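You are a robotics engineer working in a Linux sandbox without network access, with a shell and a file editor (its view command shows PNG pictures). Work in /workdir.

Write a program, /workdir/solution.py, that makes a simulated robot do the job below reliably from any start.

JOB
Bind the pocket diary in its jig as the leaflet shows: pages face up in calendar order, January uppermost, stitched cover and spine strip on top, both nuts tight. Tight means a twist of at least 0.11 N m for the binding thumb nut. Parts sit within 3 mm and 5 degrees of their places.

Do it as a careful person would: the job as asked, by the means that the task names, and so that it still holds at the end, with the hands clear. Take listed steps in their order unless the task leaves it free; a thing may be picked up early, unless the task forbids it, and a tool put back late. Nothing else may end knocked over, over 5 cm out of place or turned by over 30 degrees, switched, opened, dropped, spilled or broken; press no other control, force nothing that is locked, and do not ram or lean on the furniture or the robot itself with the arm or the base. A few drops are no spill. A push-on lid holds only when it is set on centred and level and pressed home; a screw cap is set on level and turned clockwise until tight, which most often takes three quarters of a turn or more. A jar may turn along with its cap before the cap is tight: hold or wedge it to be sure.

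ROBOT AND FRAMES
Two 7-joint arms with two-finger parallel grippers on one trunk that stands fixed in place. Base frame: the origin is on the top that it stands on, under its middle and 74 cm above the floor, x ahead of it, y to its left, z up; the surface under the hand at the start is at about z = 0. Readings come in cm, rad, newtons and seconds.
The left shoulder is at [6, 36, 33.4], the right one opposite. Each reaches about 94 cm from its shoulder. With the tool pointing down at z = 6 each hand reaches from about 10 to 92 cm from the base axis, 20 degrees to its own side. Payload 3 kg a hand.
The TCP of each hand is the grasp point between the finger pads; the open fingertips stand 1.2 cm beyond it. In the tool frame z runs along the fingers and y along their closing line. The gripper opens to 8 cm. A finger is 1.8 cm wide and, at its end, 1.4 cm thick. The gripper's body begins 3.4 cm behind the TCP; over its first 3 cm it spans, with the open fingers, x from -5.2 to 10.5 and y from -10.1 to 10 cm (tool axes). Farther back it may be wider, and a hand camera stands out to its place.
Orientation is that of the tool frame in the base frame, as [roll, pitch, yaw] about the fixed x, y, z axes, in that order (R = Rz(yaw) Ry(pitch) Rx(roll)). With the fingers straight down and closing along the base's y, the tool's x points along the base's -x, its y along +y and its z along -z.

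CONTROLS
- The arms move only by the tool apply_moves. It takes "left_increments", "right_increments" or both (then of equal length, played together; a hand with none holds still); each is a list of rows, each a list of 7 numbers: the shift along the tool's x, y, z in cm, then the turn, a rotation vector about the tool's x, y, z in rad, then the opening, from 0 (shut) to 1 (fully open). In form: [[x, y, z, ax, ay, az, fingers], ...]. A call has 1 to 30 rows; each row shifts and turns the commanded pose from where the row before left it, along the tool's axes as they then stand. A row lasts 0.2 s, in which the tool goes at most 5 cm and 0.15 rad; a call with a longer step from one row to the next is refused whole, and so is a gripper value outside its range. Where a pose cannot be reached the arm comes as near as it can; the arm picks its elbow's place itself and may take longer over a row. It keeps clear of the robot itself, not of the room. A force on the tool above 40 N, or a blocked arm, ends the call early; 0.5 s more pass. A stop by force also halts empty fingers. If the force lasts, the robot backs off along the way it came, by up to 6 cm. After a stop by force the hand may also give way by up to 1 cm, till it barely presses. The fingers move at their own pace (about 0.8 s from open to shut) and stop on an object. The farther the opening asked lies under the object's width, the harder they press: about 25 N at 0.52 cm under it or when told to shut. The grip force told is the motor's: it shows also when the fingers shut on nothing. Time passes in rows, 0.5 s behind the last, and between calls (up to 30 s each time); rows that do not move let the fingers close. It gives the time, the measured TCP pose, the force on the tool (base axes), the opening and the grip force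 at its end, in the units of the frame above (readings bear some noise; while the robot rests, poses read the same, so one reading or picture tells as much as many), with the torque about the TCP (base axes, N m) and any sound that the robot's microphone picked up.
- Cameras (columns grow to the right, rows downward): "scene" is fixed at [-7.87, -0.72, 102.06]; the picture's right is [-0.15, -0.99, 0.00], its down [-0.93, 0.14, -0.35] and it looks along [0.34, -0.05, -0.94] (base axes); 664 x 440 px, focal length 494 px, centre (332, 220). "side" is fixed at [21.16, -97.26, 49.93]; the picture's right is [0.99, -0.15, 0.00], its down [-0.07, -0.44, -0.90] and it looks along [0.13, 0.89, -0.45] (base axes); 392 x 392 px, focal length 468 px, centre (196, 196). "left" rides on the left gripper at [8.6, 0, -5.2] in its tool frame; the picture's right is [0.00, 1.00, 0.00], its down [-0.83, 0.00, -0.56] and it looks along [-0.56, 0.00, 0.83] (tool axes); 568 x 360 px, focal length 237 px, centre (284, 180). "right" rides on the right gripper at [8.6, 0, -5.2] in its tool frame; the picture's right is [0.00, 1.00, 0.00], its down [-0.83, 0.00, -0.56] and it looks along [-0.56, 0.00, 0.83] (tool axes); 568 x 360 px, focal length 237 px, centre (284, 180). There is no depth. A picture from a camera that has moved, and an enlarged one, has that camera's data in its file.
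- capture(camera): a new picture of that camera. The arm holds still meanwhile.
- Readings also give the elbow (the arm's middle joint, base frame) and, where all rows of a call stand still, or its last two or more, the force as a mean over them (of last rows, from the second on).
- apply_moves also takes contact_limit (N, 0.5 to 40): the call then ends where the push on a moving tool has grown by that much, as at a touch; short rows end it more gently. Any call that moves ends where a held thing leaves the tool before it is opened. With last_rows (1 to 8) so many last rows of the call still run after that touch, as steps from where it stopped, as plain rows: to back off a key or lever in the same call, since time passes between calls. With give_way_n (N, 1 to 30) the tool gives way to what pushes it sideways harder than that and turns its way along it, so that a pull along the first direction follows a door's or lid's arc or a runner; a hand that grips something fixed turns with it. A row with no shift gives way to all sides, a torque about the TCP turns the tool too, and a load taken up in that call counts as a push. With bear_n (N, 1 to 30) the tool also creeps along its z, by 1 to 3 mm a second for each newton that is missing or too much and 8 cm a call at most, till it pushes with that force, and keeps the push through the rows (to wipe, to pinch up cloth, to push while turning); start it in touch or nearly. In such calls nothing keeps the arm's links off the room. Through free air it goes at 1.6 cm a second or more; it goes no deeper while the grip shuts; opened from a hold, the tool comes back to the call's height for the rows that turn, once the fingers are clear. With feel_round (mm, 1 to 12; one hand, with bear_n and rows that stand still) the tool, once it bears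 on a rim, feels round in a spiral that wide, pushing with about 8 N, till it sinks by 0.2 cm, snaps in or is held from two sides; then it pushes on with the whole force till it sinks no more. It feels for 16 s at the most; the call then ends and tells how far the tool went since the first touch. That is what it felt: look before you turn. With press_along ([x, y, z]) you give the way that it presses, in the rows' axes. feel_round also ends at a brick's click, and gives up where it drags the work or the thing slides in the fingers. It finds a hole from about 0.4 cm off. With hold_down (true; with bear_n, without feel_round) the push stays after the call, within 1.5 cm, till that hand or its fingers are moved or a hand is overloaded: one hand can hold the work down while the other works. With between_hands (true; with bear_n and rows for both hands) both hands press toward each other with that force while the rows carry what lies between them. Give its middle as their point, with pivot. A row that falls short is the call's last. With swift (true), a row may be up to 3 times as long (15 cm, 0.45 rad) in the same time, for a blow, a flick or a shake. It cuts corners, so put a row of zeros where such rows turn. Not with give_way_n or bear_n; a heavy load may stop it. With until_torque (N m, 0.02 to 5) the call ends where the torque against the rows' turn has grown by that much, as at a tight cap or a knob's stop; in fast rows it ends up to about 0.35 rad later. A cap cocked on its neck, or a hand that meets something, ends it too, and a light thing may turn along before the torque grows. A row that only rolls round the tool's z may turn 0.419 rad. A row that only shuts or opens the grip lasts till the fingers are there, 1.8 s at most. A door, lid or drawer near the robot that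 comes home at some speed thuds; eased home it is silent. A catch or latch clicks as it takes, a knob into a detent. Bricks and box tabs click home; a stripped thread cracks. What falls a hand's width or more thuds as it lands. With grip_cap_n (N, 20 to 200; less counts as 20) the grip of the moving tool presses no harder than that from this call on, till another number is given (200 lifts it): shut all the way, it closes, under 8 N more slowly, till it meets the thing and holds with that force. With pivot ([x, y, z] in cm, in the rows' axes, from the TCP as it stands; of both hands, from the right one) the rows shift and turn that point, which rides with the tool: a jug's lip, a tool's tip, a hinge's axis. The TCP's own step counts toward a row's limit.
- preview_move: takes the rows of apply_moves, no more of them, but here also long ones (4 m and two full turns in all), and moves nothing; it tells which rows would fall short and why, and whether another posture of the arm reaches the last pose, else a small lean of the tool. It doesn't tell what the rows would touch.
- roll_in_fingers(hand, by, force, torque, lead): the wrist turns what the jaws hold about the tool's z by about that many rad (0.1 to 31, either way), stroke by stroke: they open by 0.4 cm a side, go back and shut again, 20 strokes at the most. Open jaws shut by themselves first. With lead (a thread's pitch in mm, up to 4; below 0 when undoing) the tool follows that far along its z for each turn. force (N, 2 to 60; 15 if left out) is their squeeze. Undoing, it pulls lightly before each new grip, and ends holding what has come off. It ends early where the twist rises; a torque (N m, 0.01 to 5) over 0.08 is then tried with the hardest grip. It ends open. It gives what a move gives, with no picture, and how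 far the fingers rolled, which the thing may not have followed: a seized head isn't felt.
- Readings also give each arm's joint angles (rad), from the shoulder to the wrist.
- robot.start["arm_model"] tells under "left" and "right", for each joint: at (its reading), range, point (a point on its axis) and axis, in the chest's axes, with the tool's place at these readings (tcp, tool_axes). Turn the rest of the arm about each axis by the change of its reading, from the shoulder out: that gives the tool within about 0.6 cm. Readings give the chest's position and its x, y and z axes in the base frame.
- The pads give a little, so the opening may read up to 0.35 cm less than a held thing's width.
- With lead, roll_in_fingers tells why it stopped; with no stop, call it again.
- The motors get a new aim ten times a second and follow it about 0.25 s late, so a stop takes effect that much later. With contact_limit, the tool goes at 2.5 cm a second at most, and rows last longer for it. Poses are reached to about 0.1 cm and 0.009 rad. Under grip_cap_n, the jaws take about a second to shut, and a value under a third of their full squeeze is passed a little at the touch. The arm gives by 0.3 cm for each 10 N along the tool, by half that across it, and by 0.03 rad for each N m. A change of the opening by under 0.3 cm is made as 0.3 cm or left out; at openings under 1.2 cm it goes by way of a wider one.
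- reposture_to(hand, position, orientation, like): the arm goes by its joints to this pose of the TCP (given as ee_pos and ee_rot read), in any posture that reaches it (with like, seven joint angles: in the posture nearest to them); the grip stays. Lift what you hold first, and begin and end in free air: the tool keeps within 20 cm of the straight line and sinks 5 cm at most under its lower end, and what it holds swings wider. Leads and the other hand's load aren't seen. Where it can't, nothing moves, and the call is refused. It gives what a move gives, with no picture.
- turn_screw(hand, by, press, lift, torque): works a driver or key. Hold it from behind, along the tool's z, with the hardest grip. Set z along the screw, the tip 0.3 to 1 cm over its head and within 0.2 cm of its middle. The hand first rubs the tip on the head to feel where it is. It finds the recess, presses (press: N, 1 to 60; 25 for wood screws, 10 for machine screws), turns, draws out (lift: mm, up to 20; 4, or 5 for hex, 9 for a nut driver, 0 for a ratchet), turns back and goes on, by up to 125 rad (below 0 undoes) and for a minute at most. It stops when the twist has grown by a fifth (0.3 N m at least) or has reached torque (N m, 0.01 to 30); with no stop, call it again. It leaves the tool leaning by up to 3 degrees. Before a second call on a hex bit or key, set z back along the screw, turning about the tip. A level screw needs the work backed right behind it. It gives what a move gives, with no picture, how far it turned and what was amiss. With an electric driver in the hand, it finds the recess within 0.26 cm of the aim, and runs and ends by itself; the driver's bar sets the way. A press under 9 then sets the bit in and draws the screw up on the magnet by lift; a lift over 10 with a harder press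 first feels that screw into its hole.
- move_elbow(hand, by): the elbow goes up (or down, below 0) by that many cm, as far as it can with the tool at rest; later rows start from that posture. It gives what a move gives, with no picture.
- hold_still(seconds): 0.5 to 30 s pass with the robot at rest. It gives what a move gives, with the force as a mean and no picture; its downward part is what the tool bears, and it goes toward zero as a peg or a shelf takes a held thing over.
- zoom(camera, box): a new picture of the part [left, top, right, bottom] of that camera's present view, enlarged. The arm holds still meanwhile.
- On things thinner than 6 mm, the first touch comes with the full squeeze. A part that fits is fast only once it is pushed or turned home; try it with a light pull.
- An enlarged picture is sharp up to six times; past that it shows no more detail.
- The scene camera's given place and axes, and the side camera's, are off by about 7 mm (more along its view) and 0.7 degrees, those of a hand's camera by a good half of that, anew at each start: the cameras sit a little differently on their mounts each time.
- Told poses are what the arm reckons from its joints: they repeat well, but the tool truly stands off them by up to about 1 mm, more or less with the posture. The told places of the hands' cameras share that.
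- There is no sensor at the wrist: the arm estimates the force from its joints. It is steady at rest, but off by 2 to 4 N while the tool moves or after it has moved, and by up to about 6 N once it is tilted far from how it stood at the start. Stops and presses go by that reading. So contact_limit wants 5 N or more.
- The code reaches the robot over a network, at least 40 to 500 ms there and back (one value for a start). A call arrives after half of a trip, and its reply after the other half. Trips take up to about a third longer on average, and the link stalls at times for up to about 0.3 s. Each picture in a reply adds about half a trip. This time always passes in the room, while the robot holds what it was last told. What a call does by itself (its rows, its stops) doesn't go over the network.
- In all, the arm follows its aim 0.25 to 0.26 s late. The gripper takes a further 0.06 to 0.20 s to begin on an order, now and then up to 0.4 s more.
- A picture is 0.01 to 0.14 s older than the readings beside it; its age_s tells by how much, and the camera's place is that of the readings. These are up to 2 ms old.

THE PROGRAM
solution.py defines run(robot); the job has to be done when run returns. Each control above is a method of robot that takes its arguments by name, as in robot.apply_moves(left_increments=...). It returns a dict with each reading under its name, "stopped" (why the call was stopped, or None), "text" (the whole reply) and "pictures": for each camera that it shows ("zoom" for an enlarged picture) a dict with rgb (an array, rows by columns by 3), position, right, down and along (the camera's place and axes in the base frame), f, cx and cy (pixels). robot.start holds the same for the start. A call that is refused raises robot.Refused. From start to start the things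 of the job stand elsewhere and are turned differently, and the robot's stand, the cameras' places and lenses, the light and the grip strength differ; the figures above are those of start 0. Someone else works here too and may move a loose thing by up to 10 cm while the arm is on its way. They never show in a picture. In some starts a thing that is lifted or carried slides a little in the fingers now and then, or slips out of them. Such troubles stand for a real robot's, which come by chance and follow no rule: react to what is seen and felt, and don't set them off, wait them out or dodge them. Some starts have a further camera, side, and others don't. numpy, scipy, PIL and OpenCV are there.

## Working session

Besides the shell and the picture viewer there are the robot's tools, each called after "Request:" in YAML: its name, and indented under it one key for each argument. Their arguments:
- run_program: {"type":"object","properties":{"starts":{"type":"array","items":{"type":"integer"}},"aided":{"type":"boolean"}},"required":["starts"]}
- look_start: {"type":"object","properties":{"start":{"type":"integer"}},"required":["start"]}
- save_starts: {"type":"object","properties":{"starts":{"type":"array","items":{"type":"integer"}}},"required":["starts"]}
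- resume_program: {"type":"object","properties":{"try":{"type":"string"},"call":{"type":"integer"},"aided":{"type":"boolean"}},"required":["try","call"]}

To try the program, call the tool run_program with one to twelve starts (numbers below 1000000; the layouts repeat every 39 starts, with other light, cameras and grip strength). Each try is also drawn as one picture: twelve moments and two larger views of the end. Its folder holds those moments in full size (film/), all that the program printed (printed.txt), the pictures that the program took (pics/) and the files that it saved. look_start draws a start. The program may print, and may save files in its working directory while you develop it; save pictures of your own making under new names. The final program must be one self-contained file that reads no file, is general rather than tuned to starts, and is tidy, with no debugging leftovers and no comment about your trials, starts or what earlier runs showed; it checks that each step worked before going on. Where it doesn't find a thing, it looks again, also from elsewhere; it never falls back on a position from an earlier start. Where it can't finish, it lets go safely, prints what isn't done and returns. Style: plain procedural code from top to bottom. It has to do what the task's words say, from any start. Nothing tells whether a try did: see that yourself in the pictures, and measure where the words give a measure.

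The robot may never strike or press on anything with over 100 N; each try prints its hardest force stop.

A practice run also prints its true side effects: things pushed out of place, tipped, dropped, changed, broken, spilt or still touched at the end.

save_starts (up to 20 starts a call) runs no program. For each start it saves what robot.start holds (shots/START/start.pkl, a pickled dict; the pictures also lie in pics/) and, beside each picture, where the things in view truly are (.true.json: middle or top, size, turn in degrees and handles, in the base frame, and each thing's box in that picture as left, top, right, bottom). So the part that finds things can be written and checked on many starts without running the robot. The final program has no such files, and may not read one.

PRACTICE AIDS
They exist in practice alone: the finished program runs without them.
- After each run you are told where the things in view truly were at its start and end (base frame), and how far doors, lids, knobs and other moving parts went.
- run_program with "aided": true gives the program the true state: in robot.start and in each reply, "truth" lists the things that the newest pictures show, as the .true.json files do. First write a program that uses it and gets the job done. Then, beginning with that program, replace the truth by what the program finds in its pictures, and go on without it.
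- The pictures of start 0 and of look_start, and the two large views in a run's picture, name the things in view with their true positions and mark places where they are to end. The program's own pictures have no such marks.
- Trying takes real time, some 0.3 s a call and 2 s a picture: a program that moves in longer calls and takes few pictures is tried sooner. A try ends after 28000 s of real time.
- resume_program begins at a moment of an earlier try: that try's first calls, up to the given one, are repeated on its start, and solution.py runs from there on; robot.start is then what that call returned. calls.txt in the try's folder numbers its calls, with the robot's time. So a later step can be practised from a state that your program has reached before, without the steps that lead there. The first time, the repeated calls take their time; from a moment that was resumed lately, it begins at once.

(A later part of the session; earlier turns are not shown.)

```bash
cd /workdir && wc -l src/sol.py && sed -n 1,380p src/sol.py
```

```text
1066 src/sol.py
"""Bind the pocket diary: stack covers, page blocks and spine strip on the posts in the jig, then tighten both nuts.

Lengths are in cm, angles in rad, poses are 4 x 4 matrices. A thing's own frame has its origin under its middle,
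x along its length and the holes or posts toward +y.
"""
from itertools import product

import cv2
import numpy as np
from numpy.linalg import inv, norm
from scipy.ndimage import uniform_filter1d
from scipy.spatial.transform import Rotation

ORDER = ['back cover', 'purple page block', 'orange page block', 'blue page block', 'yellow page block',
         'green page block', 'pink page block', 'front cover', 'spine strip']
NUTS = ['nut', 'propped nut', 'lying nut', 'upturned nut']
SIZES = {**dict.fromkeys(ORDER, (10.36, 5.47, .4)), 'back cover': (10.8, 5.8, .3), 'front cover': (10.76, 5.77, .3),
         **dict.fromkeys(['spine strip', 'held strip'], (9.95, 1.48, .4)), **dict.fromkeys(NUTS, (1.74, 1.74, 1.25)),
         'jig': (16.94, 11.94, .88), 'leaflet': (4, 42, 0)}
LIES_AT = {**dict.fromkeys(ORDER, 2), 'spine strip': 1.6, **dict.fromkeys(NUTS, 0)}
# Colours relative to the table mat, as log(RB/GG), log(R/B) and log brightness, then their tolerances.
COLOURS = {
    'mat': (0, 0, -.2, .16, .16, 1.2),
    'jig': (.12, .68, -.1, .18, .22, .8),
    'screw': (.24, .02, .1, .2, .23, 1.2),
    'board': (.32, .48, -.7, .15, .3, 1),
    'leaflet': (.24, .08, .2, .12, .13, .7),
    'back cover': (.21, .17, .2, .15, .16, .7),
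    'purple page block': (.94, -.22, -.15, .3, .25, 1),
    'orange page block': (.16, 1.08, -.15, .2, .28, 1),
    'blue page block': (.25, -.65, -.1, .24, .28, 1),
    'yellow page block': (-.46, .98, -.05, .26, .29, 1),
    'green page block': (-.52, .06, -.1, .23, .22, 1),
    'pink page block': (.91, .27, 0, .25, .22, 1),
    'front cover': (.21, .15, .2, .15, .16, .7),
    'spine strip': (.55, .66, -.65, .14, .38, 1),
    'held strip': (.47, .68, -.8, .22, .38, 1),
    **dict.fromkeys(NUTS, (-.28, 1.12, -.4, .42, .55, 1.4))}
POSTS = np.array([[3.3, 1.9, 0], [-3.3, 1.9, 0]])
BED, WALL_TOP, POST_TIP, STACK_TOP = 2.6, 3.5, 6.8, 6.0
LANE_HEIGHT, OVER_LEAFLET = 10.5, 34
STROKE, TIGHT = 4.4, .125
TILTS = [0, 15, 28, 40, 48, 54, 58, -12, -20, -28]
SIDE = {'left': 1, 'right': -1}
BASES = {'left': np.array([6, 36]), 'right': np.array([6, -36])}
READY_JOINTS = [0, -.45, 0, 2.7, 0, .9, 0]
PARKED_JOINTS = [.9, .15, -2.5, 2.15, .1, 1.1, 0]
DOWN = np.diag([-1., 1, -1, 1])
CELL = .25
GRID = np.stack(np.meshgrid(np.arange(-8, 72, CELL), np.arange(-80, 64, CELL), indexing='ij'), -1)

state = {}


class Trouble(Exception):
    """A step cannot be finished."""


# ---------------------------------------------------------------- geometry

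def frame(position, rotation):
    pose = np.eye(4)
    pose[:3, :3], pose[:3, 3] = rotation, position
    return pose


def shift(x=0., y=0., z=0., rx=0., ry=0., rz=0.):
    return frame([x, y, z], Rotation.from_rotvec([rx, ry, rz]).as_matrix())


def carry(pose, points):
    return np.asarray(points) @ pose[:3, :3].T + pose[:3, 3]


def heading(pose):
    return np.arctan2(pose[1, 0] - pose[0, 1], pose[0, 0] + pose[1, 1])


def lean(pose):
    return np.arccos(min(abs(pose[2, 2]), 1))


def level(pose, height):
    return shift(*pose[:2, 3], height, rz=heading(pose))


def apart(one, other):
    return norm(one[:3, 3] - other[:3, 3])


def block(length, width, high, low=0.):
    return np.array([[x * length / 2, y * width / 2, z] for x in (-1, 1) for y in (-1, 1) for z in (low, high)])


def lathe(profile, x=0., y=0.):
    turn = np.linspace(0, 2 * np.pi, 32, endpoint=False)
    return np.vstack([np.c_[x + r * np.cos(turn), y + r * np.sin(turn), np.full(32, z)] for r, z in profile])


def model_of(name):
    """The convex solids, each with its colour, whose outlines show a thing in a picture."""
    if name == 'jig':
        screws = [(lathe([(.35, 1), (.35, 1.1)], x, y), 'screw') for x in (-7.4, 7.4) for y in (-4.8, 4.8)]
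        return [(block(*SIZES[name]), name)] + screws
    if name in NUTS:
        rests = {'lying nut': shift(.6, 0, .87, ry=-np.pi / 2), 'upturned nut': shift(z=1.25, rx=np.pi)}.get(name, np.eye(4))
        return [(carry(rests, lathe([(.74, 0), (.87, .14), (.87, .92), (.8, 1), (.6, 1.14), (.3, 1.23), (.01, 1.25)])), name)]
    if name in ('post', 'posts'):
        profile = [(.25, state['top']), (.25, POST_TIP - .25), (.18, POST_TIP - .07), (.01, POST_TIP)]
        return [(lathe(profile, x, y), 'nut') for x, y, _ in (POSTS if name == 'posts' else [(0, 0, 0)])]
    if name == 'back cover':
        return [(block(10.3, 5.3, .3, .3), name)]
    return [(block(*SIZES[name]), name)]


# ---------------------------------------------------------------- pictures

def pixels(view, points):
    """Array indices (column, row) of points given in the camera's frame."""
    return points[..., :2] / np.maximum(points[..., 2:], .5) * view['f'] + view['centre']


def sample(image, at):
    return cv2.remap(image, at[..., 0].astype(np.float32), at[..., 1].astype(np.float32), cv2.INTER_LINEAR)


def chroma(rgb):
    return np.log(rgb + 4) @ np.float32([[1, 1, 1 / 3], [-2, 0, 1 / 3], [1, -1, 1 / 3]])


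def likeness(view, rgb, colour):
    tone = np.array(COLOURS[colour])
    return 1 / (1 + (((chroma(rgb) - state['mat'][view['name']] - tone[:3]) / tone[3:]) ** 2).sum(-1) ** 2)


def camera_of(view):
    return view['told'] @ state['mount'][view['name']]


def shades(view, pose, points):
    """How bright a picture is at rows of points that are given in a thing's frame."""
    return sample(view['rgb'], pixels(view, carry(inv(camera_of(view)) @ pose, points))).mean(2)


def hide(view, solid, pose):
    """Leave the part of a picture that a solid covers out of all later searches."""
    corners = pixels(view, carry(inv(camera_of(view)) @ pose, solid))
    cv2.fillConvexPoly(view['clear'], cv2.convexHull(corners.astype(np.int32)), 0)


def look(name=None, zoom_on=None, times=2):
    """Take a picture, by default with the working hand, and if asked enlarged around a point."""
    name = name or state['hand']
    if zoom_on is None:
        picture = state['robot'].capture(camera=name)['pictures'][name]
    else:
        wide = state['wide'][name]
        size = 2 * wide['centre'] + 1
        half = size / 2 / times
        moved = wide['tool'] @ inv(tool()) if name in SIDE else np.eye(4)
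        middle = pixels(wide, carry(inv(camera_of(wide)) @ moved, zoom_on)).clip(half, size - half)
        box = np.r_[middle - half, middle + half].astype(int).tolist()
        picture = state['robot'].zoom(camera=name, box=box)['pictures']['zoom']
    axes = Rotation.from_matrix(np.transpose([picture['right'], picture['down'], picture['along']]))
    view = {'name': name, 'rgb': picture['rgb'].astype(np.float32), 'f': picture['f'],
            'centre': np.array([picture['cx'], picture['cy']]) - .5, 'told': frame(picture['position'], axes.as_matrix()),
            'clear': np.zeros(picture['rgb'].shape[:2], np.float32)}
    view['clear'][3:-3, 3:-3] = 1
    if name in SIDE:
        view['tool'] = tool()
        pad = block(2, 1.6, 1.25, -1) + [0, .8, 0]
        shank = np.array([[x, y, z] for x in (-1.1, 1.1) for y, z in [(.7, -.8), (1.7, 1), (3.5, -3.4), (2, -3.4)]])
        for solid in (pad, shank):
            for side in (-1, 1):
                hide(view, (solid + [0, width() / 2 - .15, 0]) * [1, side, 1], view['tool'])
    if zoom_on is None:
        state['wide'][name] = view
    return view


def from_above(view, height):
    """A picture laid onto the grid at this height, and where on the grid it shows anything."""
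    at = pixels(view, carry(inv(camera_of(view)), np.dstack([GRID, np.full(GRID.shape[:2], height)])))
    return sample(view['rgb'], at), sample(view['clear'], at)


def mat_colour(views):
    """The commonest colour that a camera's pictures show on the table between the robot and the leaflet."""
    work = np.all(abs(GRID - [30, 0]) < [20, 45], 2)
    tones = np.vstack([chroma(cv2.blur(rgb, (3, 3)))[work & (seen > .99)] for rgb, seen in (from_above(view, 0) for view in views)])
    counts, a, b = np.histogram2d(tones[:, 0], tones[:, 1], 200, [[-1.3, .7], [-1, 1]])
    i, j = np.unravel_index(cv2.GaussianBlur(counts, (0, 0), 2).argmax(), counts.shape)
    return np.median(tones[np.hypot(tones[:, 0] - a[i], tones[:, 1] - b[j]) < .07], 0)


def spot(view, name, height, near=(0, -5), within=77):
    """The pose at which a thing's colour and size match a picture best, or None if they match nowhere."""
    rgb, seen = from_above(view, height + SIZES[name][2] / 2)
    match = likeness(view, rgb, name) * seen
    if name == 'back cover':
        flower = seen * (chroma(rgb)[..., 0] - state['mat'][view['name']][0] > .9)
        match -= 5 * flower
    half = np.array(SIZES[name][:2]) / 2
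    reach = int(norm(half + 1) / CELL)
    offsets = np.dstack(np.mgrid[-reach:reach + 1, -reach:reach + 1]) * CELL
    allowed = norm(GRID - near, axis=2) < within
    best, pose = .25, None
    for yaw in np.radians([0] if name in NUTS else range(-30, 31, 2) if name == 'leaflet' else range(-90, 90, 6)):
        turned = offsets @ shift(rz=yaw)[:2, :2]
        outside = norm(offsets, axis=2) - half[0] if name in NUTS else (abs(turned) - half).max(2)
        inner = outside < -.1
        ring = (outside > .4) & (outside < 1) & (name != 'leaflet' or turned[..., 0] < 0)
        scores = cv2.filter2D(match, -1, inner / inner.sum()) - 2 * cv2.filter2D(match.clip(0), -1, ring / ring.sum())
        cell = np.unravel_index((scores * allowed).argmax(), scores.shape)
        if scores[cell] * allowed[cell] > best:
            best, pose = scores[cell], shift(*GRID[cell], height, rz=yaw)
    return pose


def outline(view, solid, to_camera):
    """Points along the silhouette of a convex solid, with their pixels and outward normals."""
    corners = pixels(view, carry(to_camera, solid))
    hull = cv2.convexHull(corners.astype(np.float32), returnPoints=False)[:, 0]
    hull = np.r_[hull, hull[0]]
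    sides = np.diff(corners[hull], axis=0)
    lengths = norm(sides, axis=1) + 1e-9
    along = np.r_[0, np.cumsum(lengths)]
    steps = np.linspace(0, along[-1], int(np.clip(along[-1] / 5, 12, 200)), endpoint=False)
    points = np.stack([np.interp(steps, along, c) for c in solid[hull].T], 1)
    normals = (sides[:, ::-1] * [1, -1] / lengths[:, None])[np.searchsorted(along, steps, 'right') - 1]
    return points, pixels(view, carry(to_camera, points)), normals


def find_edges(view, solid, colour, to_camera, reach):
    """Search across a solid's expected outline for the step from its colour to another."""
    points, at, normals = outline(view, solid, to_camera)
    clear = sample(view['clear'], at[None])[0] > .99
    points, at, normals = points[clear], at[clear], normals[clear]
    if not clear.any():
        return points, at, normals, np.zeros(0)
    steps = np.arange(-reach - 5, reach + 5.1, .5)
    line = at[:, None] + steps[:, None] * normals[:, None]
    rgb = np.mean([sample(view['rgb'], line + k * normals[:, None, ::-1] * [1, -1]) for k in (-2, -1, 0, 1, 2)], 0)
    slope = norm(np.gradient(uniform_filter1d(rgb, 3, axis=1), axis=1), axis=2)
    inside = likeness(view, uniform_filter1d(rgb, 4, axis=1), colour)
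    drop = np.clip(np.roll(inside, 6, 1) - np.roll(inside, -6, 1), 0, 1)
    peak = (slope >= np.roll(slope, 1, 1)) & (slope >= np.roll(slope, -1, 1)) & (abs(steps) <= reach)
    score = drop * np.sqrt(slope) * peak * (sample(view['clear'], line) > .99)
    row, best = np.arange(len(at)), score.argmax(1)
    before, top, after = (slope[row, np.clip(best + k, 0, len(steps) - 1)] for k in (-1, 0, 1))
    offset = steps[best] + .25 * np.clip((after - before) / (2 * top - before - after + 1e-6), -1, 1)
    weight = (score[row, best] > 0) * np.clip(drop[row, best] / .4, 0, 1) ** 2
    return points, at + offset[:, None] * normals, normals, weight


def fit(views, name, place, slack, reaches):
    """Find the numbers x, each about as large as its slack, with which place(x, view) lays a thing's
    outlines on the pictures. Also gives the share of those outlines that the pictures confirm."""
    slack = np.maximum(slack, 1e-6)
    x = np.zeros(len(slack))
    for reach in reaches:
        found = [[find_edges(v, *solid, place(x, v), reach) for solid in model_of(name)] for v in views]
        edges = [[np.concatenate(column) for column in zip(*solids)] for solids in found]
        weight = np.concatenate([e[3] for e in edges])

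        def misfit(x):
            return np.concatenate([((pixels(v, carry(place(x, v), points)) - at) * normals).sum(1)
                                   for v, (points, at, normals, _) in zip(views, edges)])

        for scale in (1, .5, .3, .2, .2):
            miss = misfit(x)
            slopes = np.stack([misfit(x + d) - miss for d in np.diag(slack) * 1e-3], 1) * 1e3
            trust = weight / (1 + (miss / (scale * reach)) ** 2) ** 2 / (.2 * reach + .9) ** 2
            x = x - slack * np.linalg.solve(slopes.T * trust @ slopes + np.eye(len(x)), slopes.T @ (trust * miss) + x / slack)
    return x, np.sum(weight * (abs(misfit(x)) < 1.5)) / max(len(weight), 12)


def refine(views, name, pose, slack, reaches=(20, 10, 5, 3)):
    """A thing's pose fitted to pictures, with slack along and about its own axes, and the share confirmed."""
    x, share = fit(views, name, lambda x, view: inv(camera_of(view)) @ pose @ shift(*x), slack, reaches)
    return pose @ shift(*x), share


def locate(views, name, guess):
    """The pose of a thing that lies about at the guess, or None."""
    tilt = 0 if name in NUTS else .1
    pose, _ = refine(views, name, guess, (1, 1, 1 if len(views) > 1 or tilt else 0, tilt, tilt, .1))
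    for height in (LIES_AT[name], 0):
        if abs(pose[2, 3] - height) < .3 and lean(pose) < (.25 if name == 'spine strip' else .06):
            pose, _ = refine(views, name, level(pose, height), (.3, .3, 0, 0, 0, .03), (5, 3))
    if refine(views[-1:], name, pose, np.zeros(6), (3,))[1] < .35:
        return None
    if name in ORDER[:-1]:
        holes = lathe([(.08, SIZES[name][2]), (.2, SIZES[name][2])])[None] + POSTS[:, None]
        if shades(views[0], pose, holes * [1, -1, 1]).mean() < .85 * shades(views[0], pose, holes).mean():
            pose = pose @ shift(rz=np.pi)
    return pose


# ---------------------------------------------------------------- moving

def call(control, **arguments):
    state['reading'] = getattr(state['robot'], control)(**arguments)
    return state['reading']


def tool(hand=None):
    hand = hand or state['hand']
    return frame(state['reading'][f'{hand}_ee_pos'], Rotation.from_euler('xyz', state['reading'][f'{hand}_ee_rot']).as_matrix())


def width():
    return state['reading'][f"{state['hand']}_width"]


def rows_through(poses, step, turn):
    rows = []
    for start, end in zip(poses, poses[1:]):
        twist = Rotation.from_matrix(start[:3, :3].T @ end[:3, :3]).as_rotvec()
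        count = int(max(apart(start, end) / step, norm(twist) / turn)) + 1
        for k in range(count):
            axes = start[:3, :3] @ Rotation.from_rotvec(twist * k / count).as_matrix()
            rows.append([*axes.T @ (end[:3, 3] - start[:3, 3]) / count, *twist / count, state['opening'] / 8])
    return np.array(rows).tolist()


def move(*poses, step=4., turn=.14, **options):
    """Take the working hand through these poses; tells whether it got there without being stopped."""
    rows = rows_through([tool(), *poses], step, turn)
    for first in range(0, len(rows), 30):
        reply = call('apply_moves', **{f"{state['hand']}_increments": rows[first:first + 30]}, **options)
        if reply['stopped'] or 'out of reach' in reply['text']:
            return False
    return True


def raise_by(height, **options):
    return move(shift(z=height) @ tool(), **options)


def fingers(opening):
    state['opening'] = opening
    call('apply_moves', **{f"{state['hand']}_increments": [[0, 0, 0, 0, 0, 0, opening / 8]]})


def middle_yaw(hand, pose):
    """The upright tool's yaw at this place with the wrist in the middle of its range."""
    out = pose[:2, 3] - BASES[hand]
    return np.arctan2(out[1], out[0]) - SIDE[hand] * np.pi / 4


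def stance(hand, pose):
    """A tool pose as position, yaw within the wrist's range, and lean."""
    middle = middle_yaw(hand, pose)
    yaw = middle + (heading(pose @ DOWN) - middle + np.pi) % (2 * np.pi) - np.pi
    return np.r_[pose[:3, 3], yaw, Rotation.from_matrix((shift(rz=-yaw) @ pose @ DOWN)[:3, :3]).as_rotvec()[:2]]


def in_lane(x, y, z, yaw, roll=0., pitch=0.):
    """The nearest tool pose in the free lane between the robot and the leaflet, above all the work."""
    least = max(28, *[base[0] + np.sqrt(max(31 ** 2 - (y - base[1]) ** 2, 0)) for base in BASES.values()])
    return shift(np.clip(x, least, 41), y, max(z, LANE_HEIGHT), rz=yaw) @ shift(rx=roll, ry=pitch) @ DOWN


def route(hand, start, end):
    first, last = stance(hand, start), stance(hand, end)
    count = int(max(abs(last[1] - first[1]) / 14, abs(last[3] - first[3]) / 1.2)) + 2
    return [in_lane(*between) for between in np.linspace(first, last, count)] + [end]


def travel(pose):
    return move(*route(state['hand'], tool(), pose))


def reachable(*poses):
    """Whether the working hand can travel to the first of these poses and go on through the others."""
    hand = state['hand']
    rows = rows_through([tool(), *route(hand, tool(), poses[0]), *poses[1:]], 100, 3)
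    try:
        return 'every row is in reach' in state['robot'].preview_move(**{f'{hand}_increments': rows})['text']
```

```bash
cd /workdir && sed -n 380,760p src/sol.py
```

```text
        return 'every row is in reach' in state['robot'].preview_move(**{f'{hand}_increments': rows})['text']
    except state['robot'].Refused:
        return False


def swing_to(pose, joints):
    reply = call('reposture_to', hand=state['hand'], position=pose[:3, 3].tolist(), like=joints,
                 orientation=Rotation.from_matrix(pose[:3, :3]).as_euler('xyz').tolist())
    if reply['stopped']:
        raise Trouble(f"the {state['hand']} arm was stopped")


def ready_pose():
    return shift(40, 36 * SIDE[state['hand']], 20) @ DOWN


def park():
    """Swing the working arm out to its side, out of the other arm's and the scene camera's way."""
    hand = state['hand']
    if hand is None:
        return
    if not travel(ready_pose()):
        move(shift(*in_lane(*tool()[:2, 3], 0, 0)[:2, 3], 22) @ frame([0, 0, 0], tool()[:3, :3]))
        if tool()[2, 3] < 16:
            raise Trouble(f'the {hand} arm is stuck')
        swing_to(ready_pose(), READY_JOINTS)
    swing_to(shift(5, 86 * SIDE[hand], 35, rz=1.55 * SIDE[hand]) @ DOWN, PARKED_JOINTS)
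    state['hand'] = None


def use(hand):
    """Make this the working hand, its arm in a posture with the elbow straight up."""
    if hand != state['hand'] or abs(state['reading'][f'{hand}_joint angles'][2]) > 1:
        park()
        state['hand'] = hand
        swing_to(ready_pose(), READY_JOINTS)


# ---------------------------------------------------------------- the room

def finger_points(opening):
    return np.array([[x, side * (opening / 2 + y), z] for x in (-.9, 0, .9) for side in (-1, 1) for y in (0, .7, 1.4)
                     for z in (1.2, 0, -1.5)])


def body_points():
    palm = [[x, y, z] for x, z in [(-2, -3.4), (-1, -3.4), (0, -3.4), (1, -3.4), (2, -3.4), (-3, -6), (3, -6), (-3, -10), (3, -10)]
            for y in np.arange(-10, 10.1, .5)]
    back = [[x, y, z] for x, z in [(-3, -3.8), (-4, -4.1), (-5.2, -4.6), (-5.2, -7), (-5.2, -10)] for y in np.arange(-4, 4.1, .5)]
    camera = [[x, y, z] for x, z in [(5, -5), (7, -4.2), (10.5, -5), (11, -6), (10, -8)] for y in np.arange(-2.5, 2.6, .5)]
    return np.vstack([palm, back, camera, lathe([(5, z) for z in range(-28, -11, 4)])])


BODY = body_points()


def gap(points, boxes):
    """The least distance of points from boxes, each given by its middle, half sizes and a rounding."""
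    beyond = [(abs(carry(inv(centre), points)) - half, radius) for centre, half, radius in boxes]
    return min((norm(by.clip(0), axis=1) + by.max(1).clip(None, 0)).min() - radius for by, radius in beyond)


def diary_box(top):
    return state['jig'], (5.4, 2.9, top), 0


def clutter(points):
    """How much of the boards, the strip rest and the jig lies under these points, from 0 to 1."""
    return sample(state['clutter'], ((points[None, :, :2] - GRID[0, 0]) / CELL)[..., ::-1])[0]


def clearance(pose, opening, top):
    """How far the hand at this pose stays from the leaflet, the camera mast, the arms' bases, the boards, the jig
    and a diary that is stacked up to this height."""
    jig, body = state['jig'], carry(pose, BODY)
    boxes = [(state['leaflet'] @ shift(-2.5, ry=.42), (0, 21, 30), 1),
             (np.eye(4), (0, 0, 4), 5), (shift(-2, 0, 10.2), (9.3, 2.3, 1.2), .3), (shift(2, ry=-.18), (0, 0, 60), 2.5),
             *[(shift(*base), (0, 0, 40), 8) for base in BASES.values()],
             *[(jig @ shift(end), (1.8, 3.6, WALL_TOP), 0) for end in (-4.8, 4.8)],
             *[(jig @ shift(*post), (0, 0, POST_TIP - .3), .3) for post in POSTS]]
    boxes += [(jig @ shift(*post), (0, 0, STACK_TOP + .4), .9) for post in POSTS if top > STACK_TOP - .1]
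    return min(gap(carry(pose, finger_points(opening)), boxes), gap(body, [*boxes, diary_box(top)]),
               (body[:, 2] - 2.2 * (clutter(body) > .3)).min())


def strain(hand, pose, opening, top):
    """How awkward a tool pose is for want of room or reach; infinite where it cannot be taken.
    Fingers that point away from the arm's base bring the wrist down to the table."""
    own, other = (norm(carry(pose, [0, 0, -20])[:2] - BASES[hand] * [1, side]) for side in (1, -1))
    outward = pose[:2, 2] @ (pose[:2, 3] - BASES[hand]) / norm(pose[:2, 3] - BASES[hand])
    room = clearance(pose, opening, top) if 25 < own < 81 and outward < .6 else -np.inf
    if room < -.3:
        return np.inf
    return np.maximum([.5 - room, .1 - room, 31 - own, own - 70, 23 - other, outward - .5], 0) @ [6, 30, .3, .1, .6, 20]


def survey():
    """Look at the whole table with both arms out of the way."""
    park()
    view = state['survey'] = look('scene')
    state['mat'].setdefault('scene', mat_colour([view]))
    rgb, seen = from_above(view, .6)
    wooden = np.maximum(likeness(view, rgb, 'board'), likeness(view, rgb, 'jig')) * seen > .4
    wooden = cv2.morphologyEx(wooden.astype(np.float32), cv2.MORPH_OPEN, np.ones((3, 3)))
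    state['clutter'] = cv2.GaussianBlur(wooden, (0, 0), .5 / CELL)
    return view


def calibrate(hand):
    """Look at the jig with the wrist turned several ways, to learn how the camera sits and where the jig is."""
    use(hand)
    views = []
    for yaw, height in [(0, 16), (-.9, 10), (0, 10), (.9, 13), (1.8, 10)]:
        pose = in_lane(*state['jig'][:2, 3], height, -SIDE[hand] * yaw)
        if reachable(pose) and travel(pose):
            views.append(look())
    if len(views) < 3:
        raise Trouble(f'the {hand} hand does not reach the jig')
    state['mat'][hand] = mat_colour(views)
    guess, _ = refine(views, 'jig', state['jig'], (2, 2, 0, 0, 0, .05), (40, 20, 10))
    x, share = fit(views, 'jig', lambda x, view: inv(view['told'] @ shift(*x[:6])) @ guess @ shift(*x[6:8], rz=x[8]),
                   (.4, .4, .4, .01, .01, .01, .5, .5, .02), (20, 10, 5, 3, 3))
    if share < .4:
        raise Trouble(f'the {hand} camera does not see the jig clearly')
    state['mount'][hand] = shift(*x[:6])
    state['jig'] = guess @ shift(*x[6:8], rz=x[8])


def set_up():
    for hand in SIDE:
        state['hand'] = hand
        raise_by(max(OVER_LEAFLET - tool()[2, 3], 0))
        park()
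    view = survey()
    jig = state['jig'] = spot(view, 'jig', 0)
    if jig is None:
        raise Trouble('the jig was not found')
    for hand in ('right', 'left'):
        calibrate(hand)
    state['mount']['scene'] = inv(view['told']) @ shift(*(state['jig'] - jig)[:3, 3]) @ view['told']
    state['leaflet'] = spot(view, 'leaflet', 0, (60, 0), 40)
    if state['leaflet'] is None:
        raise Trouble('the leaflet was not found')


def table_views():
    """Pictures of the table: the last survey, new ones, then what the hands' cameras see from several places."""
    yield state['survey']
    for _ in range(2):
        yield survey()
    for hand in ('right', 'left'):
        for y, yaw in [(55, 0), (55, 2.6), (20, 2.6), (20, 0), (-5, 0), (-5, 2.6)]:
            use(hand)
            pose = in_lane(30, SIDE[hand] * y, 26, -SIDE[hand] * yaw)
            if reachable(pose) and travel(pose):
                yield look()


# ---------------------------------------------------------------- picking up and setting down

def open_width(name):
    return SIZES[name][1] + (1.3 if name in NUTS else 2.1)


def grip_on(name, yaw, tilt, offset):
    """The tool's pose in a thing's frame; the fingertips reach a little under a flat part and stay above a nut's base."""
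    leaning = shift(.5 * np.sin(tilt), ry=tilt) @ DOWN
    tips, body = (-carry(leaning, points)[:, 2].min() for points in (finger_points(0), BODY))
    under = (.3 if name == 'spine strip' else .45) + .4 * abs(np.sin(tilt))
    height = max(tips + .2, body + .12) if name in NUTS else tips - under
    return shift(offset, 0, height, rz=yaw) @ leaning


def goal_of(name, jig):
    """Where a part is to end, given where the jig is seen."""
    below = ORDER[:ORDER.index(name)]
    return jig @ state['seat'] @ shift(0, POSTS[0, 1] * (name == 'spine strip'), BED + sum(SIZES[n][2] for n in below))


def way_in(pose):
    return [pose @ shift(z=-back) for back in (7.5 / np.cos(lean(pose)), 3, 0)]


def grip_cost(name, pose, hand, yaw, tilt, offset, direct):
    """Upright, central grips are best, and direct ones, with which the hand can also put the thing in its place,
    or turn a fallen nut over. The diary should not hide the thing, nor a board lie under the fingers."""
    grip = grip_on(name, yaw, tilt, offset)
    at, top = pose @ grip, STACK_TOP if direct and name == 'nut' else state['top']
    cost = 2 * abs(tilt) + .3 * abs(offset) + .15 * abs(stance(hand, at)[3]) + (0 if direct else 2.5)
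    cost += 5 * abs(np.sin(yaw)) * (name in ORDER or name == 'lying nut')
    if name in ORDER:
        if direct:
            cost += strain(hand, level(goal_of(name, state['jig']), POST_TIP - 1) @ grip, SIZES[name][1], top)
    elif direct and name == 'nut' and not 36 < norm(state['jig'][:2, 3] - BASES[hand]) < 72:
        return np.inf
    else:
        cost += 4 * clutter(carry(at, finger_points(open_width(name)))).mean()
    hidden = gap(np.linspace(carry(at, [8.6, 0, -6]), pose[:3, 3] + [0, 0, .8], 15), [diary_box(top)]) < .7
    return cost + hidden + max(strain(hand, between, open_width(name), top) for between in way_in(at))


def grips(name):
    """The ways to take a thing: hand, yaw, tilt, offset along it, and whether that is direct."""
    around, along = range(0, 360, 15), [0, 180]
    direct, other = {
        **dict.fromkeys(['nut', 'propped nut'], [(around, [0], [0]), (around, TILTS, [0])]),
        'lying nut': [([0], [0, -12, -20], [0]), (around, TILTS, [0])],
        'upturned nut': [(around, [-28], [0]), (around, TILTS, [0])],
        'back cover': [(along, [0], [0])] * 2,
    }.get(name, [(along, TILTS, [0, -1.5, 1.5]), (along + [-22, 22, 158, 202], TILTS, [0, -2, 2, -3.6, 3.6])])
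    return [choice for kind, (yaws, tilts, offsets) in [(True, direct), (False, other)]
            for choice in product(SIDE, np.radians(yaws), np.radians(tilts), offsets, [kind])]


def is_handy(name, pose):
    """Whether a hand could easily take a thing from here with a direct grip."""
    return any(grip_cost(name, pose, *choice) < 1 + 2 * abs(choice[2]) * (name in NUTS) for choice in grips(name) if choice[-1])


def choose_grip(name, pose, choices, failed):
    """Take up the hand with the best grip that has room, reaches the thing and can take it on from there."""
    costs = {choice: grip_cost(name, pose, *choice) for choice in choices}
    for choice, other in product(costs, failed):
        costs[choice] += (choice == other) + 2 * np.cos(choice[1] - other[1]) ** 2
    while min(costs.values()) < np.inf:
        choice = min(costs, key=lambda choice: costs[choice] + .5 * (choice[0] != state['hand']))
        costs[choice] = np.inf
        hand, grip = choice[0], grip_on(name, *choice[1:4])
        way = way_in(pose @ grip)
        onward = route(hand, way[0], way[0])[:1]
        if name in ORDER and choice[-1]:
            goal = goal_of(name, state['jig'])
            onward = route(hand, way[0], level(goal, LANE_HEIGHT - 1) @ grip) + [goal @ grip]
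        use(hand)
        if reachable(*way, way[0], *onward):
            return choice, grip
    raise Trouble(f'no hand reaches the {name}')


def holding(name):
    return state['opening'] == 0 and abs(width() - SIZES[name][1] + .05) < (.6 if name in NUTS[1:] else .3)


def close_on(name, at):
    """Go down to a grip, or nearly, if the fingertips meet what the thing lies on, and shut the fingers."""
    if not move(at @ shift(z=-1), at, step=.2, contact_limit=6):
        raise_by(.1)
        if apart(tool(), at) > .9:
            return False
    fingers(0)
    return holding(name)


def find_near(view, name, pose):
    """A thing's pose in a hand's picture, where it was expected or else near by, at whatever height; or None."""
    eye = camera_of(view)[:3, 3]
    for within, height in product([3, 14], dict.fromkeys([pose[2, 3], 0, 2, 4])):
        guess = spot(view, name, height, pose[:2, 3], within) if height < eye[2] - 5 else None
        if guess is not None:
            turn = heading(pose) - heading(guess)
            found = locate([view], name, guess @ shift(rz=turn if name in NUTS else np.pi * (np.cos(turn) < 0)))
            if found is not None:
                return found
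    return None


def pick(name, pose, choices=None):
    """Look closely at a thing and lift it, noting its pose in the tool's frame. Gives where it lay, or None."""
    failed = []
    for _ in range(5):
        choice, grip = choose_grip(name, pose, choices or grips(name), failed)
        state['opening'] = open_width(name)
        if not travel(way_in(pose @ grip)[0]):
            failed.append(choice)
            continue
        views = [look()]
        if name in NUTS:
            hide_posts(views[0])
        planned, pose = pose, find_near(views[0], name, pose)
        if pose is None:
            return None
        if apart(pose, planned) > 2 or np.cos(heading(pose) - heading(planned)) < .95:
            continue
        move(way_in(pose @ grip)[1], contact_limit=8)
        views.append(look())
        planned, pose = pose, locate(views, name, pose)
        if pose is None:
            pose = planned
        elif close_on(name, pose @ grip):
            lay = pose
            if name in ORDER:
                squared = pose @ shift(choice[3], rz=np.arctan(np.tan(choice[1]))) @ shift(-choice[3])
                lay, _ = refine([look()], name, squared, (.3, .3, 0, 0, 0, .05))
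            state.update(load=name, held=inv(tool()) @ lay, direct=choice[-1])
            raise_by(1)
            move(way_in(pose @ grip)[0])
            if holding(name):
                return lay
        failed.append(choice)
        name = 'propped nut' if name in NUTS else name
        fingers(open_width(name))
        move(way_in(pose @ grip)[0])
    return None


def hide_posts(view):
    """Keep the brass posts and the nuts on them from being taken for a loose thing."""
    for post in POSTS:
        hide(view, block(2.3, 2.3, POST_TIP + .7, state['top']), state['jig'] @ shift(*post))


def resting_place(view, pose):
    """What seems to lie at this pose may rest nearer to the camera, on the diary or on the jig's base."""
    eye, seen = camera_of(view)[:3, 3], carry(pose, [0, 0, .5])
    for height, half in [(min(state['top'], STACK_TOP - .4), (5.4, 2.9)), (1, np.divide(SIZES['jig'][:2], 2))]:
        point = eye + (seen - eye) * (eye[2] - height - .5) / (eye[2] - seen[2])
        if np.all(abs(carry(inv(state['jig']), point)[:2]) < half):
            return shift(*point[:2], height, rz=heading(pose))
    return pose


def search(view, name, *area):
    """Where a thing lies loose in a picture, or None; the next search of that picture passes over it."""
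    hide(view, block(30, 44, 0) + [15, 0, 0], state['leaflet'] @ shift(-2, ry=-1.1))
    if name in NUTS:
        hide_posts(view)
    pose = spot(view, name, LIES_AT[name], *area)
    if pose is None:
        return None
    hide(view, block(*np.add(SIZES[name], .5)), pose)
    return resting_place(view, pose)


def how_nut_rests(view, pose):
    """Tell from above whether a nut on the bare mat stands upright, lies on its side or shows its hole.
    Any other nut counts as propped. Gives that name and the nut's pose."""
    if view['name'] != 'scene' or pose[2, 3] > 0 or clutter(carry(pose, lathe([(1.5, 0)]))).max() > .3:
        return 'propped nut', pose
    park()
    view = look('scene', pose[:3, 3], 6)
    fits = [(name, *refine([view], name, pose @ shift(rz=yaw), (.5, .5, 0, 0, 0, .15), (20, 10, 5, 3)))
            for name, yaw in [('nut', 0), *product(['lying nut'], np.radians(range(0, 360, 30)))]]
    name, pose, share = max(fits, key=lambda fitted: max(fitted[2] + .1, .78) if fitted[0] == 'nut' else fitted[2])
    hole, face = shades(view, pose, [lathe([(radius, 1.25)]) for radius in (.1, .5)]).mean(1)
    return 'upturned nut' if name == 'nut' and hole < .55 * face else name, pose


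def fetch(name, choices=None):
    """Find a thing and pick it up. Gives where it lay."""
    for view in table_views():
        pose = search(view, name)
        if pose is not None:
            lay = pick(*how_nut_rests(view, pose)) if name == 'nut' else pick(name, pose, choices)
            if lay is not None:
                return lay
    raise Trouble(f'the {name} was not found or could not be picked up')


def set_down():
    """Lay the held thing on a free spot of the mat where it is handy; gives that place."""
    hand, name, held = state['hand'], state['load'], state['held']
    rgb, seen = from_above(state['survey'], 0)
    free = cv2.medianBlur((likeness(state['survey'], rgb, 'mat') * seen > .3).astype(np.uint8), 5)
    room = cv2.distanceTransform(free, cv2.DIST_L2, 5)[::8, ::8] * CELL
    places = [place for place in GRID[::8, ::8][room > max(SIZES[name][0] / 2 + 1.5, 4)]
              if 17 < place[0] < 51 and min(norm(place - base) for base in BASES.values()) > 26]
    options = product(places, [0, -np.pi / 2, np.pi / 2])
    for place, turn in sorted(options, key=lambda option: norm(option[0] - tool()[:2, 3]) + 10 * abs(option[1])):
        pose = shift(*place, rz=heading(tool() @ held) + turn)
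        at = pose @ inv(held)
        above = shift(z=7.5) @ at
        if strain(hand, shift(z=.5) @ at, open_width(name), state['top']) < .6 and is_handy(name, pose) \
                and reachable(above, at) and travel(above) and move(shift(z=2.5) @ at):
            move(shift(z=-1) @ at, step=.2, contact_limit=5)
            raise_by(.05)
            fingers(open_width(name))
            move(above)
            hide(state['survey'], block(*SIZES[name]), pose)
            return pose
    raise Trouble(f'there is no free place for the {name}')
```

```bash
cd /workdir && sed -n 760,1120p src/sol.py; cat ed.py; cat mk.sh; cat lg.sh; cat st.sh
```

```text
def take(name):
    """Pick up a thing, and take it again from the mat until the grip suits its place.
    A fallen nut is turned over by setting it down with the hand leaning the other way."""
    lay = fetch(name)
    for _ in range(10):
        if state['load'] != name:
            if state['direct'] and state['load'] != 'propped nut':
                state.update(load=name, held=inv(grip_on(name, 0, np.radians(53), 0)))
            set_down()
            lay = None
        elif state['direct'] and (name in ORDER or abs(lay[2, 3]) < .01 and abs(state['held'][2, 3] - 1.4) < .25):
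            return
        else:
            lay = pick(name, set_down())
        if lay is None:
            survey()
            lay = fetch(name)
    raise Trouble(f'the {name} could not be gripped well')


# ---------------------------------------------------------------- stacking

def see_jig(view):
    jig, share = refine([view], 'jig', state['jig'], (.15, .15, .1, 0, 0, .003), (10, 5, 3))
    return jig if share > .4 else state['jig']


def see_held(view, name):
    """Take the held part's pose in the tool's frame from a picture. Tells whether it is still there."""
    looks = 'held strip' if name == 'spine strip' else name
    for reaches in [(10, 5, 3), (60, 40, 20, 10, 5, 3)]:
        pose, share = refine([view], looks, view['tool'] @ state['held'], (1, .1, .5, .02, .2, .01), reaches)
        if share > .6 and holding(name):
            state['held'] = inv(view['tool']) @ pose
            return True
    return False


def line_up(name, rim, nudge):
    """Bring the held part over its place step by step, judging part and jig from the same picture each time."""
    for step, above in enumerate([1.2, .7, .4, .4, .4, .4, .4]):
        view = look()
        if not see_held(view, name):
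            return False
        part = view['tool'] @ state['held']
        hide(view, block(*np.add(SIZES[name], .2), -.1), part)
        target = level(goal_of(name, see_jig(view)), rim + above) @ shift(*nudge)
        if step > 2 and norm((carry(part, POSTS) - carry(target, POSTS))[:, :2], axis=1).max() < .06:
            break
        move(target @ inv(state['held']), step=.5)
    return True


def thread(name):
    """Lower the held part onto the posts, or the back cover into the jig, and let go once it is in."""
    rim = WALL_TOP if name == 'back cover' else POST_TIP
    goal = goal_of(name, state['jig'])
    if not travel(level(goal, LANE_HEIGHT - 1) @ inv(state['held'])):
        return
    for nudge in [(0, 0), (0, 0), (.15, 0), (-.15, 0), (0, .1), (0, -.1)]:
        if not line_up(name, rim, nudge):
            return
        start, held = tool(), state['held']
        tips = carry(start, finger_points(width()))[:, 2].min()
        drop = ((start @ held)[2, 3] - BED + .1) if name == 'back cover' else tips - goal[2, 3] - .15
        while drop > 0 and clearance(shift(z=-drop) @ start, width(), state['top']) < .25:
            drop -= .1
        move(shift(z=-drop) @ start, step=.25, contact_limit=7)
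        seen = see_held(look(), name)
        now = tool() @ state['held']
        if seen and carry(now, POSTS)[:, 2].max() < rim - .3 and lean(now) < .1 and apart(held, state['held']) < .4:
            break
        move(shift(z=1.5) @ start, step=1)
    else:
        raise_by(LANE_HEIGHT - tool()[2, 3])
        return
    fingers(SIZES[name][1] + 1.2)
    raise_by(LANE_HEIGHT - tool()[2, 3])


def is_seated(name):
    """Look whether a part lies in its place, and if so note anew where the posts stand."""
    over = frame([*state['jig'][:2, 3], LANE_HEIGHT], tool()[:3, :3])
    if apart(over, tool()) > 4:
        travel(over)
    view = look()
    jig = see_jig(view)
    goal = goal_of(name, jig)
    pose, share = refine([view], name, goal, (.15, .15, .3, .03, .03, .02), (10, 5, 3))
    if share < .5 or apart(pose, goal) > .3 or lean(pose) > .05:
        return False
    state['top'] = (goal - jig)[2, 3] + SIZES[name][2]
    posts, share = refine([view], 'posts', jig @ state['seat'], (.05, .05, 0, 0, 0, .005), (5, 3))
    if share > .4:
        state['seat'] = inv(jig) @ posts
    return True


def stack(name):
    for _ in range(6):
        take(name)
        thread(name)
        if holding(name):
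            set_down()
        elif is_seated(name):
            return
    raise Trouble(f'the {name} did not go into its place')


# ---------------------------------------------------------------- nuts

def over_post(post, height, turn):
    """The upright tool over a post, turned by this much from the middle of the wrist's range."""
    return shift(*post[:2, 3], height, rz=middle_yaw(state['hand'], post) + turn) @ DOWN


def nuts_near(place, within):
    """The loose nuts that the last survey shows about a place."""
    view = dict(state['survey'], clear=state['survey']['clear'].copy())
    poses = [search(view, 'nut', place, within) for _ in POSTS]
    return [pose for pose in poses if pose is not None]


def move_nuts_clear():
    """Take nuts that the finished diary would shut in to handier places."""
    for pose in nuts_near(state['jig'][:2, 3], 22):
        if not is_handy('nut', pose) and pick(*how_nut_rests(state['survey'], pose)) is not None:
            set_down()


def sweep(nut):
    """Push a nut away from the working arm's base, by a free way over the mat, with the far end of the held strip."""
    hand, name = state['hand'], state['load']
    tip = shift(rz=np.pi * (state['held'][2, 0] > 0)) @ shift(-SIZES[name][0] / 2)
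    out = nut[:2, 3] - BASES[hand]
    for skew, side in product([.2, 0], [1, -1]):
        way = shift(*nut[:2, 3], rz=np.arctan2(out[1], out[0]) - side * skew)
        poses = [way @ shift(x, side * y, z, ry=-.15) @ inv(state['held'] @ tip)
                 for x, y, z in [(2, -2.3, 4), (.5, -2.3, .3), (-1, -2.3, .3), (-1, 9, .3)]]
        free = clutter(carry(way, [[x, side * y, 0] for x in (-.7, .7) for y in range(2, 12)])).max() < .4
        if free and max(strain(hand, pose, width(), state['top']) for pose in poses) < 3 and reachable(*poses):
            if travel(poses[0]) and move(*poses[1:3], step=.3, contact_limit=7) and see_held(look(), name) \
                    and (tool() @ state['held'] @ tip)[2, 3] < .8:
                move(poses[3], step=.5, contact_limit=7)
            raise_by(4)
            return


def sweep_nuts_clear():
    """Use the spine strip to bring nuts into reach that lie too near an arm's base for any grip."""
    name = 'spine strip'
    for hand, _ in product(SIDE, range(3)):
        for nut in nuts_near(BASES[hand], 12)[:1]:
            survey()
            try:
                fetch(name, [(hand, yaw, np.radians(48), 2.3 * np.cos(yaw), False) for yaw in (0, np.pi)])
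            except Trouble:
                survey()
                return
            sweep(nut)
            if holding(name):
                set_down()
            survey()


def is_upright(view, nut):
    """Whether a held nut ripples with its knurl where its side should be, and less where its dome should be."""
    facing = frame(nut[:3, 3], view['tool'][:3, :3] @ np.diag([1, -1, -1]))
    arcs = [[[[x - y * y / 2, y, z] for y in np.linspace(-reach, reach, 40)] for z in heights]
            for x, reach, heights in [(.87, .5, (.4, .55, .7)), (-.3, .35, (1.15, 1.2, 1.25))]]
    lines = np.log([shades(view, facing, arc).mean(0) + 4 for arc in arcs])
    side, dome = abs(lines - uniform_filter1d(lines, 7)).mean(1)
    return side > dome


def start_nut(post):
    """Feel the held nut onto a post's thread. Gives the post's pose, or None if the nut has slid or does not enter."""
    base = state['held'][:3, 3] * [1, 0, 1]
    if not travel(over_post(post, POST_TIP + 3, STROKE / 2)):
        return None
    view = look(zoom_on=carry(tool(), [0, 0, 1.8]))
    seen, share = refine([view], 'nut', view['tool'] @ state['held'], (.3, .3, 0, 0, 0, 0))
    slid = norm(seen[:3, 3] - carry(view['tool'], base))
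    if not holding('nut') or share < .2 or slid > .4 or not is_upright(view, seen):
        return None
    hide(view, block(1.9, 1.9, 1.3, -.05), seen)
    post, _ = refine([view], 'post', post, (.1, .1, 0, 0, 0, 0), (10, 5, 3))
    still = {f"{state['hand']}_increments": [[0] * 7] * 12}
    for _ in range(2):
        for above in (.7, .35):
            move(shift(*carry(post, [0, 0, POST_TIP + above]) - carry(tool(), base)) @ tool(), step=.5)
        if not holding('nut'):
            return None
        call('apply_moves', **still, bear_n=5)
        least = .27
        if POST_TIP - carry(tool(), base)[2] < least:
            least = 0 if 'it sank' in call('apply_moves', **still, bear_n=5, feel_round=3)['text'] else .15
        *aside, sunk = carry(post, [0, 0, POST_TIP]) - carry(tool(), base)
        if least < sunk < .65 and norm(aside) < .55:
            move(shift(*aside) @ tool(), step=.2)
            fingers(3)
            return post
    raise_by(LANE_HEIGHT - tool()[2, 3])
    return None


def roll_to(turn):
    """Turn the upright tool about its own axis till it stands this far from the middle of the wrist's range."""
    angle = stance(state['hand'], tool())[3] - middle_yaw(state['hand'], tool()) - turn
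    count = int(abs(angle) / .4) + 1
    call('apply_moves', **{f"{state['hand']}_increments": [[0, 0, 0, 0, 0, angle / count, state['opening'] / 8]] * count})


def around_nut(post):
    """Bring the open fingers round the nut on a post, with the wrist wound back for a stroke."""
    roll_to(STROKE / 2)
    move(over_post(post, STACK_TOP + 1.42, STROKE / 2), step=.5)


def screw_down(post):
    """Run the nut down its post in long clockwise strokes. Tells whether the fingers found it every time."""
    for _ in range(10):
        around_nut(post)
        fingers(0)
        found = holding('nut')
        if found:
            roll_to(-STROKE / 2)
        fingers(3)
        if not found:
            break
    raise_by(LANE_HEIGHT - tool()[2, 3])
    return found


def nut_is_down(post):
    goal = post @ shift(z=STACK_TOP)
    pose, share = refine([look(zoom_on=goal[:3, 3])], 'nut', goal, (.1, .1, .5, 0, 0, 0))
    return share > .25 and abs(pose[2, 3] - STACK_TOP) < .3


def fasten(index):
    """Screw a nut down on a post. Gives the hand that did it and the post's pose."""
    for _ in range(6):
        take('nut')
        post = start_nut(level(state['jig'] @ state['seat'] @ shift(*POSTS[index]), 0))
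        if post is not None and screw_down(post):
            return state['hand'], post
        if holding('nut'):
            set_down()
        survey()
    raise Trouble('a nut did not go onto its post')


def tighten(hand, post):
    """Twist a nut with the hardest grip. Tells whether it is down and has withstood the twist asked for twice."""
    use(hand)
    state['opening'] = 3
    if not travel(over_post(post, LANE_HEIGHT, STROKE / 2)):
        return False
    withstood = 0
    for _ in range(6):
        around_nut(post)
        withstood += 'rose to the torque' in call('roll_in_fingers', hand=hand, by=3, force=60, torque=TIGHT, lead=.8)['text']
        fingers(3)
        if withstood == 2:
            break
    raise_by(LANE_HEIGHT - tool()[2, 3])
    return withstood == 2 and nut_is_down(post)


# ---------------------------------------------------------------- the job

def withdraw():
    """Put down whatever is held and take the hand away."""
    if state['hand'] and state['load'] and holding(state['load']):
        try:
            set_down()
        except Trouble:
            raise_by(-tool()[2, 3], step=.5, contact_limit=5)
            fingers(open_width(state['load']))
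    park()


def run(robot):
    state.update(robot=robot, reading=robot.start, hand=None, load=None, opening=8, mat={}, wide={}, seat=np.eye(4), top=BED,
                 mount=dict.fromkeys(['scene', *SIDE], np.eye(4)))
    try:
        set_up()
        stack(ORDER[0])
        move_nuts_clear()
        for name in ORDER[1:-1]:
            stack(name)
        sweep_nuts_clear()
        stack(ORDER[-1])
        survey()
        nuts = [fasten(index) for index in range(len(POSTS))]
        if not all([tighten(hand, post) for hand, post in reversed(nuts)]):
            raise Trouble('a nut is not known to be down and tight')
        print('The diary is bound and both nuts are tight.')
    except (Trouble, robot.Refused) as trouble:
        print(f'Not finished: {trouble}.')
    try:
        withdraw()
    except (Trouble, robot.Refused) as trouble:
        print(f'The hand was not taken away: {trouble}.')
s=open('src/sol.py').read()
def rep(a,b):
    global s
    assert s.count(a)==1,(s.count(a),a)
    s=s.replace(a,b)
def cut(a,b,new):
    global s
    i=s.index(a); j=s.index(b,i) if b else len(s)
    s=s[:i]+new+s[j:]
def save(): open('src/sol.py','w').write(s)
#!/bin/sh
cat src/sol.py src/debug.py $1 > solution.py; python3 -c "import ast;ast.parse(open('solution.py').read())"
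#!/bin/sh
# lg.sh RUN START FROM_REGEX N [GREP]
f=runs/$1_start$2/log.txt; [ -f $f ] || f=runs/$1_start$2/printed.txt
sed -n "/$3/,\$p" $f | grep -E "${5:-.}" | sed 's/ q \[.*//; s/apply_moves//; s/  */ /g; s/ l0\.0\]/]/g' | cut -c1-150 | head -$4
#!/bin/sh
# st.sh RUN : one line of counts a start
for d in runs/$1_start*; do f=$d/log.txt; [ -f $f ] || f=$d/printed.txt
echo "${d#*_} left=$(grep -c 'left the tool' $f) pickNone=$(grep -c '= pick None' $f) picks=$(grep -c '= pick \[' $f) grips=$(grep -c ' grip ' $f) setdown=$(grep -c '= set_down' $f) unseated=$(grep -c 'is_seated False' $f) missed=$(grep -c 'close_on False' $f) nostart=$(grep -c 'start_nut None' $f) gone=$(grep -c 'screw_down False' $f) rif=$(grep -c roll_in_f $f) spiral=$(grep -c "first touch" $f) reach=$(grep -c 'out of reach' $f) surveys=$(grep -c '= survey' $f) | $(tail -2 $d/printed.txt | grep -v '^real' | tail -1 | cut -c1-70)"; done
```

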